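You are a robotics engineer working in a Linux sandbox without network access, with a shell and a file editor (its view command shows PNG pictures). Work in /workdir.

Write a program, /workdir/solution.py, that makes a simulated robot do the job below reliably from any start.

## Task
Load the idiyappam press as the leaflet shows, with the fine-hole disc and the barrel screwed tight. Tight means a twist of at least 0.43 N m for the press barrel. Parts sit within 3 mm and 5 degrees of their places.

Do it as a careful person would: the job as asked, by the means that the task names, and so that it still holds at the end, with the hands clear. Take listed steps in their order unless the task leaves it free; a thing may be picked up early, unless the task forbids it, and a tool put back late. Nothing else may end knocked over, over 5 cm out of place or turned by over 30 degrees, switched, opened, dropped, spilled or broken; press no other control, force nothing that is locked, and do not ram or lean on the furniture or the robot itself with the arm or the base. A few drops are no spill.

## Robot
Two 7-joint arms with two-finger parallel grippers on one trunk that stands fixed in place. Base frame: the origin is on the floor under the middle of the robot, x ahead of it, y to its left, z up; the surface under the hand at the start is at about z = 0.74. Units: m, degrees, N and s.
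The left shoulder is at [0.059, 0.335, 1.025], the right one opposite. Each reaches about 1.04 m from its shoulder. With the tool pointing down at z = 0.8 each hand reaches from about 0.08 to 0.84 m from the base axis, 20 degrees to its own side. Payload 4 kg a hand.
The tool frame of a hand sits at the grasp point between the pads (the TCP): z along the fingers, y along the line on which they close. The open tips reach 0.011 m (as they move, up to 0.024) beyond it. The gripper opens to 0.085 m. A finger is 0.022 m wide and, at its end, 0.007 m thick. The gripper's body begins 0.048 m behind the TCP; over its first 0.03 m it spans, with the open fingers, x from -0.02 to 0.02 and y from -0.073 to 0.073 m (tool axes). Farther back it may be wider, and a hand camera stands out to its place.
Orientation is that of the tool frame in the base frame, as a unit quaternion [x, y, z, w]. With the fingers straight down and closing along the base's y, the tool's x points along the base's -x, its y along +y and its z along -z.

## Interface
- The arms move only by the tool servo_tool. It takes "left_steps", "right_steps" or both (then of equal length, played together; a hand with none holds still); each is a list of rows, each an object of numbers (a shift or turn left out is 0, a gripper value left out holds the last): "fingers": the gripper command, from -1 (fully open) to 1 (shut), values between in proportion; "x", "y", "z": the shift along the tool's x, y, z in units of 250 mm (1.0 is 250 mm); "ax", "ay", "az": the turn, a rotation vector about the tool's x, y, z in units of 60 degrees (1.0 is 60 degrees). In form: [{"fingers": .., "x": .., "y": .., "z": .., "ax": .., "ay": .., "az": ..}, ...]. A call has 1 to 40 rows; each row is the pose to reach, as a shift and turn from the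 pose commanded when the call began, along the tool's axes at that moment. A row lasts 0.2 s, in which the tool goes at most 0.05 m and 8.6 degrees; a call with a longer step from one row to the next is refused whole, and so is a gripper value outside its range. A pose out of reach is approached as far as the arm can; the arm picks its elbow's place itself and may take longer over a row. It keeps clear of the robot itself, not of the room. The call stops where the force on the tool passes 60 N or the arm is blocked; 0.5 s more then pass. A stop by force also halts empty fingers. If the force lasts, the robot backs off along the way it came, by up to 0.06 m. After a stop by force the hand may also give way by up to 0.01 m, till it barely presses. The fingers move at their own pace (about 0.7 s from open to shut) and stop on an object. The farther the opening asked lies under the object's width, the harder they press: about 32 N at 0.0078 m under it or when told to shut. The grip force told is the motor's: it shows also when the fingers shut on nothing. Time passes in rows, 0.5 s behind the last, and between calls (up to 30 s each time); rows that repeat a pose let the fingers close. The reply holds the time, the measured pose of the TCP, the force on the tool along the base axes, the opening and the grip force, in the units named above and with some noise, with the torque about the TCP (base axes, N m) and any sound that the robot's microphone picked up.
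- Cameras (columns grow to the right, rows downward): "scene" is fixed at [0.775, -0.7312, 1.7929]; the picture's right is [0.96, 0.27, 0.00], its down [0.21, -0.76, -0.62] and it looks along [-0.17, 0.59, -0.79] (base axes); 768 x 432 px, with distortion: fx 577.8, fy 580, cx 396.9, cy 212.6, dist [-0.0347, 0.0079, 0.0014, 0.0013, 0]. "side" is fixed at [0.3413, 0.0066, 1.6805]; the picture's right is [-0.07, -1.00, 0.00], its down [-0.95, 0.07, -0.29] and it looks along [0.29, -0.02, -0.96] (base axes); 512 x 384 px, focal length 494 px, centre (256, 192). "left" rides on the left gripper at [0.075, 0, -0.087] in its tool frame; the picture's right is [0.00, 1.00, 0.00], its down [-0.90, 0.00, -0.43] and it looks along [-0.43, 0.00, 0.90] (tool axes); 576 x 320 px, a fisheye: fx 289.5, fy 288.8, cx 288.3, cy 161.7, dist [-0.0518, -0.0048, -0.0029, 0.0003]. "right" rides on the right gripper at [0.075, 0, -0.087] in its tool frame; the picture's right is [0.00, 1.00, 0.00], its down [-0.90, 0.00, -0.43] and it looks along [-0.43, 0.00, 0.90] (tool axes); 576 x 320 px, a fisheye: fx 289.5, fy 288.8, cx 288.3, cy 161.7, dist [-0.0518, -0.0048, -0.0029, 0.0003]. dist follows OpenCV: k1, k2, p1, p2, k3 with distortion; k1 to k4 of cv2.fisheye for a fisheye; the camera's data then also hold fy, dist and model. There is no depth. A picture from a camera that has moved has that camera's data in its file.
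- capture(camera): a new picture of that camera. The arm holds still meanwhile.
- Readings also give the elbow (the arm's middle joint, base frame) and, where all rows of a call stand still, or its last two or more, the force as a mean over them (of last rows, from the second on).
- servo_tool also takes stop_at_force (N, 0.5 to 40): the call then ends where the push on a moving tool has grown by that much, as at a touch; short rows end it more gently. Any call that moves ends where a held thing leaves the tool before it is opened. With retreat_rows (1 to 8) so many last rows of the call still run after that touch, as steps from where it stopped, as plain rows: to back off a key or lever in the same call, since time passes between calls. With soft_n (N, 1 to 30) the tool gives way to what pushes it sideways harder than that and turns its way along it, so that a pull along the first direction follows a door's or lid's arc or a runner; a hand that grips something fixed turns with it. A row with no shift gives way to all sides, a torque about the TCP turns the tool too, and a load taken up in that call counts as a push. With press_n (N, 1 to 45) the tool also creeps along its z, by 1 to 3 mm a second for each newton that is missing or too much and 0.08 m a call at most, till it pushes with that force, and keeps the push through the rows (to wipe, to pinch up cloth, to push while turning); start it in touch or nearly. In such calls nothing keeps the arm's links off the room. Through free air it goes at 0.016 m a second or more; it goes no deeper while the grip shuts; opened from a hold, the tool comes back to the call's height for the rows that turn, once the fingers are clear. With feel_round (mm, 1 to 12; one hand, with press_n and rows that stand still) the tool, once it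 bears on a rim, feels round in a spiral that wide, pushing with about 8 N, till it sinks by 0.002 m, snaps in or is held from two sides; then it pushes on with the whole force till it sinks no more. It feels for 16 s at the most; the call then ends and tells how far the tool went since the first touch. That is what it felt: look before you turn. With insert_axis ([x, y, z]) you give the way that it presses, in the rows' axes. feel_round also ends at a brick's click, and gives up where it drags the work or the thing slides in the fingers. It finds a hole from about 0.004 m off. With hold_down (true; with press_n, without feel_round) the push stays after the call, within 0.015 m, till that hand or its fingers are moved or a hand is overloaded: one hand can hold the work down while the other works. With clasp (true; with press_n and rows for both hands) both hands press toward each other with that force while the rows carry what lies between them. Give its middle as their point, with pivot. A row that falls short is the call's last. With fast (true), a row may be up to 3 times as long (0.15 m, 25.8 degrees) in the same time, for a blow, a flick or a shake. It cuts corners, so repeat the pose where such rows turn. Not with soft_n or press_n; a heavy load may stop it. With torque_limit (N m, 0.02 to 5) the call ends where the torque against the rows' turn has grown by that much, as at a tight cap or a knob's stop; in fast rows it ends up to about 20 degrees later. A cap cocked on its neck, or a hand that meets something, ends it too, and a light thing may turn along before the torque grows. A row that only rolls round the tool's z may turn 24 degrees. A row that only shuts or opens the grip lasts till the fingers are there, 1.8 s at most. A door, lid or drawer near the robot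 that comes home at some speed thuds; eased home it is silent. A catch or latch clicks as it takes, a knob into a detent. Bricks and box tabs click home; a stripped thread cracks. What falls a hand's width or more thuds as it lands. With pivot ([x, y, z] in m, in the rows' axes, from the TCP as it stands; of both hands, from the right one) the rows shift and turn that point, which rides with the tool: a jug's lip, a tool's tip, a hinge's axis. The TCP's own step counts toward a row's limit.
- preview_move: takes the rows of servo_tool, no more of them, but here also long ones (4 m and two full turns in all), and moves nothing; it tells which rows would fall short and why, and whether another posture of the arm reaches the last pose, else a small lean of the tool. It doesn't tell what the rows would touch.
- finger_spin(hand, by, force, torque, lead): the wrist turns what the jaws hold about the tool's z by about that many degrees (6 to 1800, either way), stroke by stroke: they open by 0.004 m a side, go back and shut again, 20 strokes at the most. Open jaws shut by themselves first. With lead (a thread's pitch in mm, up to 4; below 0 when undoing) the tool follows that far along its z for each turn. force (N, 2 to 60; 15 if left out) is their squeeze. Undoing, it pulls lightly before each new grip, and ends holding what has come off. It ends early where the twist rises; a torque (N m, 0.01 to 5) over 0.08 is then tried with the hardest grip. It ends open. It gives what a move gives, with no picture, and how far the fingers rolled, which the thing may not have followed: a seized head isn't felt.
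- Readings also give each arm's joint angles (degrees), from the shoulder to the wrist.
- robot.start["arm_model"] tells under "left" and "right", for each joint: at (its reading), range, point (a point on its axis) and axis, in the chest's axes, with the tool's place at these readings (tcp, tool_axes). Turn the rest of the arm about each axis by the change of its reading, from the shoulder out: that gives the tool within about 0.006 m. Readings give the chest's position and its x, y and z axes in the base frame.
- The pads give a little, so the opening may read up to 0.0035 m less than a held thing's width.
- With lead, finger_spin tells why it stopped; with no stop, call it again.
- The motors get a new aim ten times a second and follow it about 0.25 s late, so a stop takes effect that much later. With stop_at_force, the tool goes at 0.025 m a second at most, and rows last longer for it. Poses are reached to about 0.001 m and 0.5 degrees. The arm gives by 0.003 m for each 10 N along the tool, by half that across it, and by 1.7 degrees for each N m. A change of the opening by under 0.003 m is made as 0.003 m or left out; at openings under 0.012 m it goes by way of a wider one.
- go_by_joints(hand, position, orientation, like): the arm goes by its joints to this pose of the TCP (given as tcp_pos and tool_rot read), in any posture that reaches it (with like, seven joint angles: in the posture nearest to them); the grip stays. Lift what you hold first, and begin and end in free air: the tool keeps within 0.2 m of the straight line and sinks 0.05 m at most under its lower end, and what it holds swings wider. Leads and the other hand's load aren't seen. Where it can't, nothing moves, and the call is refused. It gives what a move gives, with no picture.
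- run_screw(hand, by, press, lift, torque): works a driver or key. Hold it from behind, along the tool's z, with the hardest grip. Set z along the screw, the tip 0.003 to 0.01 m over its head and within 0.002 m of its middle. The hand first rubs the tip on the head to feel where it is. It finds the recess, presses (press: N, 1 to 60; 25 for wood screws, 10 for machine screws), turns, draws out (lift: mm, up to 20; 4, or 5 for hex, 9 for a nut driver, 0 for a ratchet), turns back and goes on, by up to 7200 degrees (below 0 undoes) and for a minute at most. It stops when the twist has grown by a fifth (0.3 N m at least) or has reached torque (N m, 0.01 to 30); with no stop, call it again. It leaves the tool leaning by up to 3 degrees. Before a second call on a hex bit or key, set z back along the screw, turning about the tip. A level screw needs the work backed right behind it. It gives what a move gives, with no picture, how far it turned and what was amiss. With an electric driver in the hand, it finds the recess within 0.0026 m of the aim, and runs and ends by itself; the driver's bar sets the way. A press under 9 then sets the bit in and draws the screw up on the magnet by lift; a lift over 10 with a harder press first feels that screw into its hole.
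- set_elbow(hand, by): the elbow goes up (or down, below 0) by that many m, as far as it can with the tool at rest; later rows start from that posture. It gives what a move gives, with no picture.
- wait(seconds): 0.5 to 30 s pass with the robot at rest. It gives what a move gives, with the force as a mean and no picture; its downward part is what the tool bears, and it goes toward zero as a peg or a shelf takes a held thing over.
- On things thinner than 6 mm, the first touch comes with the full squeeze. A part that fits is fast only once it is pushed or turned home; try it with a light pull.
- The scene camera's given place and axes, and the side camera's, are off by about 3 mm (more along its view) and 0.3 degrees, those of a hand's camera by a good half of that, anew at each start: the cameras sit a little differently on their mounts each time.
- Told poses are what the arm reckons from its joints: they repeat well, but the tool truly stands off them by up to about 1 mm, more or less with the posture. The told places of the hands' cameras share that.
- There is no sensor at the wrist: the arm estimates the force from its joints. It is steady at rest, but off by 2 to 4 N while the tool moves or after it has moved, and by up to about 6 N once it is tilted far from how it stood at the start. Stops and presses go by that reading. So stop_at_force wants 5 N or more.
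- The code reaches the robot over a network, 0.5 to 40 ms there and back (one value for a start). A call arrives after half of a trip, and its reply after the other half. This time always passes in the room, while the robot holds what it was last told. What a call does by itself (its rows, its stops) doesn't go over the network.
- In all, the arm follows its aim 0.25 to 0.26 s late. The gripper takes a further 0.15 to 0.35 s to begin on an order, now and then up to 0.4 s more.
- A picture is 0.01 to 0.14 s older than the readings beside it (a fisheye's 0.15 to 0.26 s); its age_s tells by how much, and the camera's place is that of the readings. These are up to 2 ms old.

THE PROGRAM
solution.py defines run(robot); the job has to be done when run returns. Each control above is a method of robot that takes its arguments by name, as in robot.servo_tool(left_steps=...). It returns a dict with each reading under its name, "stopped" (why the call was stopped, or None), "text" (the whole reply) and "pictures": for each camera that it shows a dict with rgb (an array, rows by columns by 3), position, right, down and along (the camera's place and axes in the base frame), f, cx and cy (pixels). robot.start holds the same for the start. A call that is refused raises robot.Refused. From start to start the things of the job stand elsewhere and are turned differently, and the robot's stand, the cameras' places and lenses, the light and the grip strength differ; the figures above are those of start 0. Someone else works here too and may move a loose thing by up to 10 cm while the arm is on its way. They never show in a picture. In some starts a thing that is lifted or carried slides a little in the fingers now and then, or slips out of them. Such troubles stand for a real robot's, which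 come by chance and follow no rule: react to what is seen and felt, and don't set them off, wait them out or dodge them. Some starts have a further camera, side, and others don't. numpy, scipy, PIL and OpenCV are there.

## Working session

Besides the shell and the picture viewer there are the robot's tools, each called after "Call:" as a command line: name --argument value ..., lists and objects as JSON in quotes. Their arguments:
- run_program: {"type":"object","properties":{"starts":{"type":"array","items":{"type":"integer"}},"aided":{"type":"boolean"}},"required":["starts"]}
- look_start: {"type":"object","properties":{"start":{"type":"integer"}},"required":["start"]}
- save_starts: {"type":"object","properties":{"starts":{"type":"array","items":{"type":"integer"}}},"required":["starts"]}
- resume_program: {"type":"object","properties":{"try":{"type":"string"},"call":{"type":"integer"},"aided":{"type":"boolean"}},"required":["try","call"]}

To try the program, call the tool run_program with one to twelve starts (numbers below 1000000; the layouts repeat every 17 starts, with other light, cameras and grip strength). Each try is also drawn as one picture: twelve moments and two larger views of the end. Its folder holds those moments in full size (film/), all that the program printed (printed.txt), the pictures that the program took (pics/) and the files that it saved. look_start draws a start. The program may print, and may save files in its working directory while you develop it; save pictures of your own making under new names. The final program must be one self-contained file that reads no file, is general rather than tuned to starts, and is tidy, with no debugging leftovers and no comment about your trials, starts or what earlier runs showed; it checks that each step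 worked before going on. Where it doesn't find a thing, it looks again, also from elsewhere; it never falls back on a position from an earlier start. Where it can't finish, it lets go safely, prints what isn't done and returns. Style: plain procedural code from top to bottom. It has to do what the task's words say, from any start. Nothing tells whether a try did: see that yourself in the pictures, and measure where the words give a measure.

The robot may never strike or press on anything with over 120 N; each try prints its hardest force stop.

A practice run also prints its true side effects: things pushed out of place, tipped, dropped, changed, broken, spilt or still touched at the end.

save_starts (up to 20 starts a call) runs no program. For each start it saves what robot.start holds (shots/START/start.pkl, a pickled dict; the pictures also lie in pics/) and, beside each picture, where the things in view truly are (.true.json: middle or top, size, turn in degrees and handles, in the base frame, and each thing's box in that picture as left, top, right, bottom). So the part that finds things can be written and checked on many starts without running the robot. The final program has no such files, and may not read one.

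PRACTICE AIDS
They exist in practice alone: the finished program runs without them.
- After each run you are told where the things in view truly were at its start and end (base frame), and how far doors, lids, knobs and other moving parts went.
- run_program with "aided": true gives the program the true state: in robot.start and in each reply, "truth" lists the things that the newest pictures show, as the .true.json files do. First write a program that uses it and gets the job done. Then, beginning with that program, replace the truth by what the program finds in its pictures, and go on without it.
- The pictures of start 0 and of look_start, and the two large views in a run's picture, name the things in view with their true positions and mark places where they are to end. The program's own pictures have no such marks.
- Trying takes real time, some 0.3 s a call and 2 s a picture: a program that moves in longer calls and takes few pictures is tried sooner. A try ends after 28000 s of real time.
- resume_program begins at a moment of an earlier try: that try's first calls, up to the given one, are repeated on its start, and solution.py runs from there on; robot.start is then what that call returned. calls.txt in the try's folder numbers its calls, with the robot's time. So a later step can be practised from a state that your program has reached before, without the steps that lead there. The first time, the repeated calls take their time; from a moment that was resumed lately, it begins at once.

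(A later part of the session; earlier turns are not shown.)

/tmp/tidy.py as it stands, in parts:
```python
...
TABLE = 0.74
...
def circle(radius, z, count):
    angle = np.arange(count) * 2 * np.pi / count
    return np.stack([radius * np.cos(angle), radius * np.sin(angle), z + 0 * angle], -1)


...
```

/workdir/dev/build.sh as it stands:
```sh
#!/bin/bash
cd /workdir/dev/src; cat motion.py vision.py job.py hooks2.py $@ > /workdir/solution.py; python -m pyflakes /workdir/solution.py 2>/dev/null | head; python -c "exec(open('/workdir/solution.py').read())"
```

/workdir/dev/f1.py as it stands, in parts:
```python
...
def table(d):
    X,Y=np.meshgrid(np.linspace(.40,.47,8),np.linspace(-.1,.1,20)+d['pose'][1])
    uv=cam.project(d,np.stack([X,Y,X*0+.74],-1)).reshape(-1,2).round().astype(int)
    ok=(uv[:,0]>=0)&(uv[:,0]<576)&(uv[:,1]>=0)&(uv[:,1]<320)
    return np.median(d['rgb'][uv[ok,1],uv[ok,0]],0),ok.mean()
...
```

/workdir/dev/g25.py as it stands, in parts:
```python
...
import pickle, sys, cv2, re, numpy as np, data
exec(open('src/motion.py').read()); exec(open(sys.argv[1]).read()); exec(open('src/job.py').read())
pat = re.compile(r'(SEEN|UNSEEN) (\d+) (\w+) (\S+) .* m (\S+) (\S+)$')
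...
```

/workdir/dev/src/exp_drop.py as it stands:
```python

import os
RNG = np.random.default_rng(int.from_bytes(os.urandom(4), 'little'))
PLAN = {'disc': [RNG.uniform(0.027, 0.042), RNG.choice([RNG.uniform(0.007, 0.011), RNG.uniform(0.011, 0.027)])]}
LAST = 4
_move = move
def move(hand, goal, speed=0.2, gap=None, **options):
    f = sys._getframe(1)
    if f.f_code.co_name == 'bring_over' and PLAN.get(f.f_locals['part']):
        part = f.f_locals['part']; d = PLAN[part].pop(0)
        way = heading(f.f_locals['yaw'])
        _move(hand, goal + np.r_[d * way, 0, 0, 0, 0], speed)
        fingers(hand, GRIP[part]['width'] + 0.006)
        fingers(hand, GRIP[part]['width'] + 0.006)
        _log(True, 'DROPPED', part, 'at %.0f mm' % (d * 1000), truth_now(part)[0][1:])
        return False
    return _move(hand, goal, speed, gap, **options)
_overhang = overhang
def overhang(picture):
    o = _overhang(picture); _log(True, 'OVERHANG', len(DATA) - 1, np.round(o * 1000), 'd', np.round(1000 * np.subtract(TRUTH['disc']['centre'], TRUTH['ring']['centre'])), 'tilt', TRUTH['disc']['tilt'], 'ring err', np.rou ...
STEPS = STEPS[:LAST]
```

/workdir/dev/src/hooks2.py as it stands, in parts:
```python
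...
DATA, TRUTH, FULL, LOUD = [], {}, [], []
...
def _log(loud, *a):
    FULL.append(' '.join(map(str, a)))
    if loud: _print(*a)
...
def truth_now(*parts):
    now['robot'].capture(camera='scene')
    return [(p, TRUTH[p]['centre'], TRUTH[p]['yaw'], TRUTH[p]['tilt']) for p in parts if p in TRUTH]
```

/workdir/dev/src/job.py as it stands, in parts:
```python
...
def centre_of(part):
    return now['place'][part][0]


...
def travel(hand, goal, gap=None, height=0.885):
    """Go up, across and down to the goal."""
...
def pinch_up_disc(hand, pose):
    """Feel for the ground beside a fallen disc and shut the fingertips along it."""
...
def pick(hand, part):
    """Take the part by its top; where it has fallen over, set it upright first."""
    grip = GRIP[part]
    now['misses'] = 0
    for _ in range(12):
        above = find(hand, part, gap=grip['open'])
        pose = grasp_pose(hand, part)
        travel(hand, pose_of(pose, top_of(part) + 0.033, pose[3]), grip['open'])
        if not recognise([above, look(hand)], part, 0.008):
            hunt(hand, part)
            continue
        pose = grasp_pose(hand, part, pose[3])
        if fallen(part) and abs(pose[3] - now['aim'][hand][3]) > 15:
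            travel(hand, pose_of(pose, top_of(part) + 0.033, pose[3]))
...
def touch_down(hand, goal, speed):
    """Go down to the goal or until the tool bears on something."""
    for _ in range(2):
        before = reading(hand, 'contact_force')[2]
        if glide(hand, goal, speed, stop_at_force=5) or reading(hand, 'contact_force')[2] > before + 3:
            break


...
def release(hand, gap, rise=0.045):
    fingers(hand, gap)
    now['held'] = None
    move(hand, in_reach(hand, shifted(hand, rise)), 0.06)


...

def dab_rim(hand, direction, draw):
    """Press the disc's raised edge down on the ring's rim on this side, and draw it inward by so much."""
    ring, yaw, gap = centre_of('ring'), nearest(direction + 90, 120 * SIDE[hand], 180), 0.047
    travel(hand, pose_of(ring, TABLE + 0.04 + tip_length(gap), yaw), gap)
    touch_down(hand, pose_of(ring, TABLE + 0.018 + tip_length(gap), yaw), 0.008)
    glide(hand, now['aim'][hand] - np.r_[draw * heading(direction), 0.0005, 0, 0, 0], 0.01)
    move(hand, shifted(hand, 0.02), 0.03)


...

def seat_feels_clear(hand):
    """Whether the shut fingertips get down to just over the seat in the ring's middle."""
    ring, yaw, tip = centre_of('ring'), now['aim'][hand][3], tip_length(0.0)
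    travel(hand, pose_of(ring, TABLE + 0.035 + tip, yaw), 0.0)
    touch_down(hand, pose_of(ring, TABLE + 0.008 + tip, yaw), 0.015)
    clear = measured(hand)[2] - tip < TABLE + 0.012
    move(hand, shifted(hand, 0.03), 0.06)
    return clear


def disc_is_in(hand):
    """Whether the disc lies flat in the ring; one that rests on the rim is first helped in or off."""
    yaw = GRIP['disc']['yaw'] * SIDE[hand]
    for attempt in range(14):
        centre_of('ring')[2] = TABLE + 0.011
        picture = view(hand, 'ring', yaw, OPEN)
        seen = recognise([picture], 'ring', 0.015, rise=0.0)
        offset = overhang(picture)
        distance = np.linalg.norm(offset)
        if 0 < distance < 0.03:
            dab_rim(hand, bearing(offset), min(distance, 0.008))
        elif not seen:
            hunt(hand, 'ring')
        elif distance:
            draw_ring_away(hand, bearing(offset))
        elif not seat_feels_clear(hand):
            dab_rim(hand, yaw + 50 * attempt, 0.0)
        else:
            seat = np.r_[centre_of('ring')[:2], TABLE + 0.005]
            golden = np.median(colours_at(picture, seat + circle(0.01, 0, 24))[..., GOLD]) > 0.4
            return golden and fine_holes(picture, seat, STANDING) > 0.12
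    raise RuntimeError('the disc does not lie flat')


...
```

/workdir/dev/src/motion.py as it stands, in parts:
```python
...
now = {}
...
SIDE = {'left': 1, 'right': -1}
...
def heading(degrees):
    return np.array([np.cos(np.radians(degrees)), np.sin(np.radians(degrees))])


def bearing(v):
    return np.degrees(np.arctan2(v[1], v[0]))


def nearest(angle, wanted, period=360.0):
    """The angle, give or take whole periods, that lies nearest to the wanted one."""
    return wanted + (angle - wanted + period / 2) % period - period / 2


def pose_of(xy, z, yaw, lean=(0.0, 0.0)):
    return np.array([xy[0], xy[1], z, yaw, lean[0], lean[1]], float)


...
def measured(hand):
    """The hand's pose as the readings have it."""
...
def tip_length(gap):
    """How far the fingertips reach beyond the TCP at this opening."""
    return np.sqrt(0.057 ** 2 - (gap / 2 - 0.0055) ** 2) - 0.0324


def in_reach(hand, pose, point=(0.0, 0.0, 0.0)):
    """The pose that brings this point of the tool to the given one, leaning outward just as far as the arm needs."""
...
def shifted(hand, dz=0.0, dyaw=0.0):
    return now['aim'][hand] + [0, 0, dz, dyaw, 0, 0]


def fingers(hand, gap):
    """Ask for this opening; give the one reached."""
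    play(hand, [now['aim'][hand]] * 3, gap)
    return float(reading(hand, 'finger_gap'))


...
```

```bash
cd /workdir/dev; python - <<'E'
s=open('src/job.py').read()
old=s[s.index("def seat_feels_clear(hand):"):s.index("def disc_is_in(hand):")]
new='''def pull_out_disc(hand, direction):
    """Raise a disc that is wedged in the ring by its high edge on this side, pinch it, and tip it over on the table."""
    ring, gap, aside = centre_of('ring')[:2], 0.03, np.array([0.0, SIDE[hand]])
    yaw = nearest(direction + 90, 120 * SIDE[hand], 180)
    path = [pose_of(ring + (pad - gap / 2) * heading(direction), TABLE + z + tip_length(gap), yaw)
            for pad, z in ((0.031, 0.04), (0.031, 0.0232), (0.021, 0.0232), (0.012, 0.032), (0.0, 0.039), (0.0, 0.033))]
    travel(hand, path[0], gap)
    for pose in path[1:]:
        move(hand, pose, 0.015)
    fingers(hand, 0.0)
    move(hand, shifted(hand, 0.035), 0.04)
    pose = pose_of(ring + 0.06 * aside, path[-1][2] + 0.001, 180 * SIDE[hand])
    move(hand, pose + [0, 0, 0.034, 0, 0, 0], 0.05)
    touch_down(hand, pose, 0.015)
    fingers(hand, 0.02)
    move(hand, now['aim'][hand] + np.r_[0.045 * aside, 0.004, 0, 0, 0], 0.03)


def height_in_ring(hand, offset):
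    """How high over the table the shut fingertips are stopped at this offset from the ring's middle."""
    tip = tip_length(0.0)
    above = pose_of(centre_of('ring')[:2] + offset, TABLE + 0.035 + tip, now['aim'][hand][3])
    travel(hand, above, 0.0, above[2])
    touch_down(hand, above - [0, 0, 0.027, 0, 0, 0], 0.015)
    height = measured(hand)[2] - tip - TABLE
    move(hand, above, 0.06)
    return height


'''
s=s.replace(old,new)
s=s.replace('''        elif not seat_feels_clear(hand):
            dab_rim(hand, yaw + 50 * attempt, 0.0)
''','''        elif height_in_ring(hand, 0.0) > 0.012:
            pull_out_disc(hand, bearing(sum(height_in_ring(hand, point) * point for point in circle(0.006, 0, 3)[:, :2])))
''')
s=s.replace("    for attempt in range(14):\n        centre_of('ring')[2]","    for _ in range(12):\n        centre_of('ring')[2]")
s=s.replace('''def dab_rim(hand, direction, draw):
    """Press the disc's raised edge down on the ring's rim on this side, and draw it inward by so much."""''','''def draw_disc_in(hand, direction):
    """Lay a fingertip on a disc that lies on this side of the ring's rim, and draw it inward."""''')
s=s.replace("np.r_[draw * heading(direction), 0.0005","np.r_[0.008 * heading(direction), 0.0005").replace("dab_rim(hand, bearing(offset), min(distance, 0.008))","draw_disc_in(hand, bearing(offset))")
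open('src/job.py','w').write(s)
s=open('src/exp_drop.py').read()
s=s.replace("[RNG.uniform(0.027, 0.042), RNG.choice([RNG.uniform(0.007, 0.011), RNG.uniform(0.011, 0.027)])]","[RNG.uniform(0.008, 0.011), RNG.uniform(0.011, 0.02)]")
s=s.replace("way = heading(f.f_locals['yaw'])","way = heading(f.f_locals['yaw'] + RNG.uniform(-70, 70))")
s+='''
_pull = pull_out_disc
def pull_out_disc(hand, direction):
    true = bearing(np.subtract(TRUTH['disc']['centre'], TRUTH['ring']['centre']))
    _pull(hand, direction); _log(True, 'PULLED %.0f true %.0f' % (direction, true))
put_down = put_down.__closure__[0].cell_contents; pinch_up_disc = pinch_up_disc.__closure__[0].cell_contents
'''
open('src/exp_drop.py','w').write(s)
E
./build.sh exp_drop.py
```

```text
(no output)
```

Call:
run_program --starts '[1059,1060,1061,1062,1063,1064]' --aided true

```text
start 1059: the program ran to its end; ended at 134 s after 111 calls; force stops 0; side effects: none; picture: runs/067_start1059/film.png
truly, at the start (base frame, m): press ring middle [0.645, 0.0, 0.751], turned -82.0 degrees; fine-hole disc middle [0.596, 0.191, 0.757], turned -76.0 degrees; dough roll middle [0.612, -0.196, 0.77], turned -88.0 degrees; press plunger middle [0.714, -0.232, 0.795], turned -88.0 degrees; press barrel middle [0.698, 0.216, 0.791], turned -76.0 degrees; star disc middle [0.579, 0.259, 0.757], turned -76.0 degrees; green tray middle [0.669, -0.234, 0.745], turned -88.0 degrees; slot disc middle [0.613, 0.123, 0.757], turned -76.0 degrees; blue tray middle [0.649, 0.204, 0.748], turned -76.0 degrees
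truly, at the end (base frame, m): press ring middle [0.448, -0.001, 0.751], turned -82.0 degrees; fine-hole disc middle [0.447, -0.001, 0.745], turned -67.0 degrees; dough roll middle [0.612, -0.196, 0.77], turned -88.0 degrees; press plunger middle [0.714, -0.232, 0.795], turned -88.0 degrees; press barrel middle [0.698, 0.216, 0.791], turned -76.0 degrees; star disc middle [0.579, 0.259, 0.757], turned -76.0 degrees; blue tray middle [0.649, 0.204, 0.748], turned -76.0 degrees; slot disc middle [0.613, 0.123, 0.757], turned -76.0 degrees; green tray middle [0.669, -0.234, 0.745], turned -88.0 degrees
DROPPED disc at 11 mm ([0.447, -0.001, 0.745], -67.0, 0)
LOST 33 disc gap 0.0555 {'centre': [0.447, -0.001, 0.745], 'tilt': 0}
OVERHANG 34 [0. 0.] d [-1.  0. -6.] tilt 0 ring err [1. 1. 0.]
The press is loaded.
END 134 s, 111 calls, 35 pictures

start 1060: the program ran to its end; ended at 453 s after 356 calls; force stops 0; side effects: none; picture: runs/067_start1060/film.png
truly, at the start (base frame, m): press ring middle [0.711, -0.038, 0.751], turned -109.0 degrees; fine-hole disc middle [0.649, 0.216, 0.757], turned -105.0 degrees; dough roll middle [0.668, -0.18, 0.77], turned -93.0 degrees; press plunger middle [0.765, -0.226, 0.795], turned -93.0 degrees; press barrel middle [0.751, 0.189, 0.791], turned -105.0 degrees; slot disc middle [0.631, 0.149, 0.757], turned -105.0 degrees; star disc middle [0.668, 0.284, 0.757], turned -105.0 degrees; blue tray middle [0.703, 0.202, 0.748], turned -105.0 degrees; green tray middle [0.72, -0.223, 0.745], turned -93.0 degrees
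truly, at the end (base frame, m): press ring middle [0.449, 0.001, 0.751], turned -109.0 degrees; fine-hole disc middle [0.449, 0.0, 0.745], turned 72.0 degrees; dough roll middle [0.668, -0.18, 0.77], turned -93.0 degrees; press plunger middle [0.765, -0.226, 0.795], turned -93.0 degrees; press barrel middle [0.751, 0.189, 0.791], turned -105.0 degrees; star disc middle [0.668, 0.284, 0.757], turned -105.0 degrees; slot disc middle [0.631, 0.149, 0.757], turned -105.0 degrees; blue tray middle [0.703, 0.202, 0.748], turned -105.0 degrees; green tray middle [0.72, -0.223, 0.745], turned -93.0 degrees
DROPPED disc at 11 mm ([0.453, 0.003, 0.755], -143.0, 33)
LOST 36 disc gap 0.0557 {'centre': [0.453, 0.003, 0.755], 'tilt': 33}
OVERHANG 37 [0. 0.] d [2. 3. 4.] tilt 33 ring err [ 2. -0.  0.]
PULLED 54 true 56
OVERHANG 38 [0. 0.] d [ 10.  87. -10.] tilt 0 ring err [ 1. -0.  0.]
 179.7 call 148 hunt left disc from load<load_disc
DROPPED disc at 17 mm ([0.447, 0.009, 0.763], 161.0, 0)
LOST 49 disc gap 0.0557 {'centre': [0.447, 0.009, 0.763], 'tilt': 0}
OVERHANG 50 [-0. 16.] d [ 0. 15. 12.] tilt 0 ring err [2. 0. 0.]
OVERHANG 51 [ 0. 14.] d [ 0. 14. 12.] tilt 0 ring err [2. 0. 0.]
OVERHANG 52 [0. 0.] d [0. 3. 4.] tilt 30 ring err [2. 0. 0.]
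PULLED 77 true 90
OVERHANG 53 [0. 0.] d [-1.  4.  4.] tilt 34 ring err [ 2. -0.  0.]
PULLED 88 true 104
OVERHANG 54 [0. 0.] d [  0.  91. -10.] tilt 0 ring err [ 1. -1.  0.]
 367.8 call 285 hunt left disc from load<load_disc
OVERHANG 65 [0. 0.] d [ 0. -1. -6.] tilt 0 ring err [ 2. -1.  0.]
The press is loaded.
END 453 s, 356 calls, 73 pictures

start 1061: the program ran to its end; ended at 465 s after 381 calls; force stops 0; side effects: none; picture: runs/067_start1061/film.png
truly, at the start (base frame, m): press ring middle [0.577, -0.037, 0.751], turned -115.0 degrees; fine-hole disc middle [0.556, 0.187, 0.757], turned -87.0 degrees; dough roll middle [0.564, -0.188, 0.77], turned -100.0 degrees; press plunger middle [0.656, -0.244, 0.795], turned -100.0 degrees; press barrel middle [0.66, 0.192, 0.791], turned -87.0 degrees; star disc middle [0.552, 0.257, 0.757], turned -87.0 degrees; slot disc middle [0.559, 0.117, 0.757], turned -87.0 degrees; blue tray middle [0.611, 0.19, 0.748], turned -87.0 degrees; green tray middle [0.612, -0.237, 0.745], turned -100.0 degrees; leaflet middle [0.87, -0.032, 0.873], turned -91.0 degrees
truly, at the end (base frame, m): press ring middle [0.443, -0.011, 0.751], turned -117.0 degrees; fine-hole disc middle [0.443, -0.011, 0.745], turned -35.0 degrees; dough roll middle [0.564, -0.188, 0.77], turned -100.0 degrees; press plunger middle [0.656, -0.244, 0.795], turned -100.0 degrees; press barrel middle [0.66, 0.192, 0.791], turned -87.0 degrees; star disc middle [0.552, 0.257, 0.757], turned -87.0 degrees; green tray middle [0.612, -0.237, 0.745], turned -100.0 degrees; blue tray middle [0.611, 0.19, 0.748], turned -87.0 degrees; slot disc middle [0.559, 0.117, 0.757], turned -87.0 degrees
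DROPPED disc at 10 mm ([0.454, 0.001, 0.755], -56.0, 32)
LOST 33 disc gap 0.0552 {'centre': [0.454, 0.001, 0.755], 'tilt': 32}
OVERHANG 34 [0. 0.] d [3. 2. 4.] tilt 32 ring err [1. 1. 0.]
PULLED 30 true 34
OVERHANG 35 [0. 0.] d [ -2.  85. -10.] tilt 0 ring err [1. 0. 0.]
 173.2 call 139 hunt left disc from load<load_disc
!202 l shift_held<carry<bring_over<insert stopped in row 3 (left hand): the held thing left the tool; the comman []
LOST 41 disc gap 0.0441 {'centre': [0.446, 0.08, 0.741], 'tilt': 0}
 205.2 call 166 hunt left disc from load<load_disc
 235.0 call 189 hunt left disc from pick<load<load_disc
LOST 53 disc gap 0.0441 {'centre': [0.465, 0.075, 0.743], 'tilt': 1}
 268.2 call 219 hunt left disc from load<load_disc
DROPPED disc at 12 mm ([0.442, -0.002, 0.755], 87.0, 36)
LOST 64 disc gap 0.0555 {'centre': [0.442, -0.002, 0.755], 'tilt': 36}
OVERHANG 65 [0. 0.] d [-3.  3.  4.] tilt 36 ring err [1. 1. 0.]
PULLED 102 true 135
OVERHANG 66 [0. 0.] d [ -1.  88. -10.] tilt 0 ring err [1. 0. 0.]
 372.0 call 300 hunt left disc from load<load_disc
!403 l shift_held<carry<bring_over<insert stopped in row 3 (left hand): the held thing left the tool; the comman []
LOST 74 disc gap 0.0435 {'centre': [0.447, 0.073, 0.741], 'tilt': 0}
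 406.7 call 332 hunt left disc from load<load_disc
OVERHANG 85 [0. 0.] d [ 0.  0. -6.] tilt 0 ring err [2. 1. 0.]
The press is loaded.
END 465 s, 381 calls, 86 pictures

start 1062: the program ran to its end; ended at 768 s after 543 calls; force stops 0; side effects: none; picture: runs/067_start1062/film.png
truly, at the start (base frame, m): press ring middle [0.66, -0.072, 0.751], turned -95.0 degrees; fine-hole disc middle [0.59, 0.14, 0.757], turned -97.0 degrees; dough roll middle [0.603, -0.249, 0.77], turned -91.0 degrees; press plunger middle [0.702, -0.291, 0.795], turned -91.0 degrees; press barrel middle [0.694, 0.128, 0.791], turned -97.0 degrees; star disc middle [0.598, 0.21, 0.757], turned -97.0 degrees; slot disc middle [0.581, 0.071, 0.757], turned -97.0 degrees; blue tray middle [0.644, 0.134, 0.748], turned -97.0 degrees; green tray middle [0.657, -0.29, 0.745], turned -91.0 degrees
truly, at the end (base frame, m): press ring middle [0.437, -0.048, 0.751], turned -96.0 degrees; fine-hole disc middle [0.437, -0.045, 0.755], turned -55.0 degrees; dough roll middle [0.603, -0.249, 0.77], turned -91.0 degrees; press plunger middle [0.702, -0.291, 0.795], turned -91.0 degrees; press barrel middle [0.694, 0.128, 0.791], turned -97.0 degrees; star disc middle [0.598, 0.21, 0.757], turned -97.0 degrees; green tray middle [0.657, -0.29, 0.745], turned -91.0 degrees; slot disc middle [0.581, 0.071, 0.757], turned -97.0 degrees; blue tray middle [0.644, 0.134, 0.748], turned -97.0 degrees
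DROPPED disc at 10 mm ([0.449, 0.004, 0.755], -145.0, 35)
LOST 32 disc gap 0.0558 {'centre': [0.449, 0.004, 0.755], 'tilt': 35}
OVERHANG 33 [0. 0.] d [0. 3. 4.] tilt 35 ring err [ 0. -0.  0.]
PULLED 71 true 76
OVERHANG 34 [0. 0.] d [  3.  93. -10.] tilt 0 ring err [0. 0. 0.]
 176.8 call 141 hunt left disc from load<load_disc
 188.9 call 153 hunt left disc from pick<load<load_disc
!216 l bring_over<insert<load<load_disc stopped in row 5 (left hand): the held thing left the tool; the comman []
DROPPED disc at 19 mm ([0.441, 0.007, 0.763], -63.0, 0)
LOST 49 disc gap 0.0547 {'centre': [0.441, 0.007, 0.763], 'tilt': 0}
OVERHANG 50 [-2. 18.] d [-2. 17. 12.] tilt 0 ring err [0. 1. 0.]
OVERHANG 51 [-2. 16.] d [-1. 15. 12.] tilt 0 ring err [0. 1. 0.]
OVERHANG 52 [-1. 12.] d [-1. 11. 12.] tilt 0 ring err [1. 2. 0.]
OVERHANG 53 [0. 0.] d [0. 3. 4.] tilt 26 ring err [1. 0. 0.]
PULLED 86 true 72
OVERHANG 54 [0. 0.] d [0. 3. 4.] tilt 26 ring err [1. 0. 0.]
PULLED 91 true 90
OVERHANG 55 [0. 0.] d [0. 3. 4.] tilt 26 ring err [1. 0. 0.]
PULLED 82 true 90
OVERHANG 56 [0. 0.] d [0. 3. 4.] tilt 26 ring err [1. 1. 0.]
PULLED 84 true 90
OVERHANG 57 [0. 0.] d [0. 3. 4.] tilt 26 ring err [ 1. -0.  0.]
PULLED 88 true 90
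OVERHANG 58 [0. 0.] d [0. 3. 4.] tilt 26 ring err [1. 0. 0.]
PULLED 85 true 90
OVERHANG 59 [0. 0.] d [0. 3. 4.] tilt 26 ring err [0. 0. 0.]
PULLED 85 true 63
OVERHANG 60 [0. 0.] d [0. 3. 4.] tilt 25 ring err [0. 1. 0.]
PULLED 82 true 72
OVERHANG 61 [0. 0.] d [0. 3. 4.] tilt 25 ring err [0. 1. 0.]
PULLED 84 true 72
Stopped: the disc does not lie flat. Not done: laying the fine-hole disc in the ring.
END 768 s, 543 calls, 62 pictures

start 1063: the program ran to its end; ended at 146 s after 120 calls; force stops 0; side effects: none; picture: runs/067_start1063/film.png
truly, at the start (base frame, m): press ring middle [0.652, 0.046, 0.751], turned -77.0 degrees; fine-hole disc middle [0.607, 0.253, 0.757], turned -86.0 degrees; dough roll middle [0.612, -0.149, 0.77], turned -101.0 degrees; press plunger middle [0.702, -0.208, 0.795], turned -101.0 degrees; press barrel middle [0.712, 0.261, 0.791], turned -86.0 degrees; green tray middle [0.658, -0.199, 0.745], turned -101.0 degrees; star disc middle [0.602, 0.323, 0.757], turned -86.0 degrees; slot disc middle [0.613, 0.184, 0.757], turned -86.0 degrees; blue tray middle [0.662, 0.257, 0.748], turned -86.0 degrees
truly, at the end (base frame, m): press ring middle [0.452, 0.001, 0.751], turned -71.0 degrees; fine-hole disc middle [0.452, 0.002, 0.745], turned -66.0 degrees; dough roll middle [0.612, -0.149, 0.77], turned -101.0 degrees; press plunger middle [0.702, -0.208, 0.795], turned -101.0 degrees; press barrel middle [0.712, 0.261, 0.791], turned -86.0 degrees; star disc middle [0.602, 0.323, 0.757], turned -86.0 degrees; slot disc middle [0.613, 0.184, 0.757], turned -86.0 degrees; blue tray middle [0.662, 0.257, 0.748], turned -86.0 degrees; green tray middle [0.658, -0.199, 0.745], turned -101.0 degrees
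  30.4 call 18 hunt left ring from pick<set_ring
DROPPED disc at 10 mm ([0.452, 0.002, 0.745], -66.0, 0)
LOST 36 disc gap 0.0556 {'centre': [0.452, 0.002, 0.745], 'tilt': 0}
OVERHANG 37 [0. 0.] d [ 0.  1. -6.] tilt 0 ring err [-1.  1.  0.]
The press is loaded.
END 146 s, 120 calls, 38 pictures

start 1064: the program ran to its end; ended at 538 s after 413 calls; force stops 0; side effects: none; picture: runs/067_start1064/film.png
truly, at the start (base frame, m): press ring middle [0.696, -0.036, 0.751], turned -84.0 degrees; fine-hole disc middle [0.658, 0.185, 0.757], turned -83.0 degrees; dough roll middle [0.668, -0.196, 0.77], turned -91.0 degrees; press plunger middle [0.767, -0.237, 0.795], turned -91.0 degrees; press barrel middle [0.762, 0.198, 0.791], turned -83.0 degrees; green tray middle [0.722, -0.236, 0.745], turned -91.0 degrees; star disc middle [0.649, 0.254, 0.757], turned -83.0 degrees; slot disc middle [0.666, 0.115, 0.757], turned -83.0 degrees
truly, at the end (base frame, m): press ring middle [0.45, 0.001, 0.751], turned -86.0 degrees; fine-hole disc middle [0.45, 0.002, 0.745], turned -33.0 degrees; dough roll middle [0.668, -0.196, 0.77], turned -91.0 degrees; press plunger middle [0.767, -0.237, 0.795], turned -91.0 degrees; press barrel middle [0.762, 0.198, 0.791], turned -83.0 degrees; star disc middle [0.649, 0.254, 0.757], turned -83.0 degrees; slot disc middle [0.666, 0.115, 0.757], turned -83.0 degrees; green tray middle [0.722, -0.236, 0.745], turned -91.0 degrees; blue tray middle [0.712, 0.192, 0.748], turned -83.0 degrees
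DROPPED disc at 9 mm ([0.451, 0.003, 0.755], -59.0, 31)
LOST 36 disc gap 0.0552 {'centre': [0.451, 0.003, 0.755], 'tilt': 31}
OVERHANG 37 [0. 0.] d [1. 3. 4.] tilt 31 ring err [0. 1. 0.]
PULLED 72 true 90
OVERHANG 38 [0. 0.] d [0. 3. 4.] tilt 31 ring err [0. 1. 0.]
PULLED 84 true 76
OVERHANG 39 [0. 0.] d [1. 4. 4.] tilt 33 ring err [1. 1. 0.]
PULLED 79 true 90
OVERHANG 40 [0. 0.] d [1. 3. 4.] tilt 35 ring err [0. 0. 0.]
PULLED 55 true 63
OVERHANG 41 [0. 0.] d [  5.  89. -10.] tilt 0 ring err [1. 1. 0.]
 335.3 call 250 hunt left disc from load<load_disc
DROPPED disc at 15 mm ([0.434, -0.029, 0.763], 42.0, 0)
LOST 52 disc gap 0.0552 {'centre': [0.434, -0.029, 0.763], 'tilt': 0}
OVERHANG 53 [ 2. 12.] d [ 1. 12. 12.] tilt 0 ring err [0. 1. 0.]
OVERHANG 54 [0. 0.] d [0. 3. 4.] tilt 30 ring err [1. 1. 0.]
PULLED 78 true 90
OVERHANG 55 [0. 0.] d [  1.  90. -10.] tilt 0 ring err [ 0. -0.  0.]
 455.7 call 342 hunt left disc from load<load_disc
OVERHANG 66 [0. 0.] d [ 0.  1. -6.] tilt 0 ring err [1. 0. 0.]
The press is loaded.
END 538 s, 413 calls, 74 pictures
```

```bash
cd /workdir/dev; python - <<'E'
s=open('src/job.py').read()
s=s.replace('''def pull_out_disc(hand, direction):''','''def push_disc_in(hand, direction):
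    """Push a wedged disc's high edge on this side inward with one finger, while the other, lower one backs the ring."""
    way, yaw = heading(direction), nearest(direction + 90, 120 * SIDE[hand], 180)
    pose = in_reach(hand, pose_of(centre_of('ring')[:2] - 0.001 * way, TABLE + 0.02, yaw, 7 * way), (0, 0, tip_length(0.054)))
    travel(hand, pose + [0, 0, 0.02, 0, 0, 0], 0.068)
    if move(hand, pose, 0.02, stop_at_force=8):
        fingers(hand, 0.047)
    release(hand, 0.068, 0.02)


def pull_out_disc(hand, direction):''')
s=s.replace('''            pull_out_disc(hand, bearing(sum(height_in_ring(hand, point) * point for point in circle(0.006, 0, 3)[:, :2])))
''','''            uphill = bearing(sum(height_in_ring(hand, point) * point for point in circle(0.006, 0, 3)[:, :2]))
            push_disc_in(hand, uphill)
            if height_in_ring(hand, 0.0) > 0.012:
                pull_out_disc(hand, uphill)
''')
open('src/job.py','w').write(s)
s=open('src/exp_drop.py').read()
s+='''
_push = push_disc_in
def push_disc_in(hand, direction):
    _push(hand, direction); _log(True, 'PUSHED %.0f' % direction, truth_now('disc', 'ring'))
'''
s=s.replace("[RNG.uniform(0.008, 0.011), RNG.uniform(0.011, 0.02)]","[RNG.uniform(0.012, 0.016), RNG.uniform(0.008, 0.01)]")
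open('src/exp_drop.py','w').write(s)
E
./build.sh exp_drop.py
```

```text
(no output)
```

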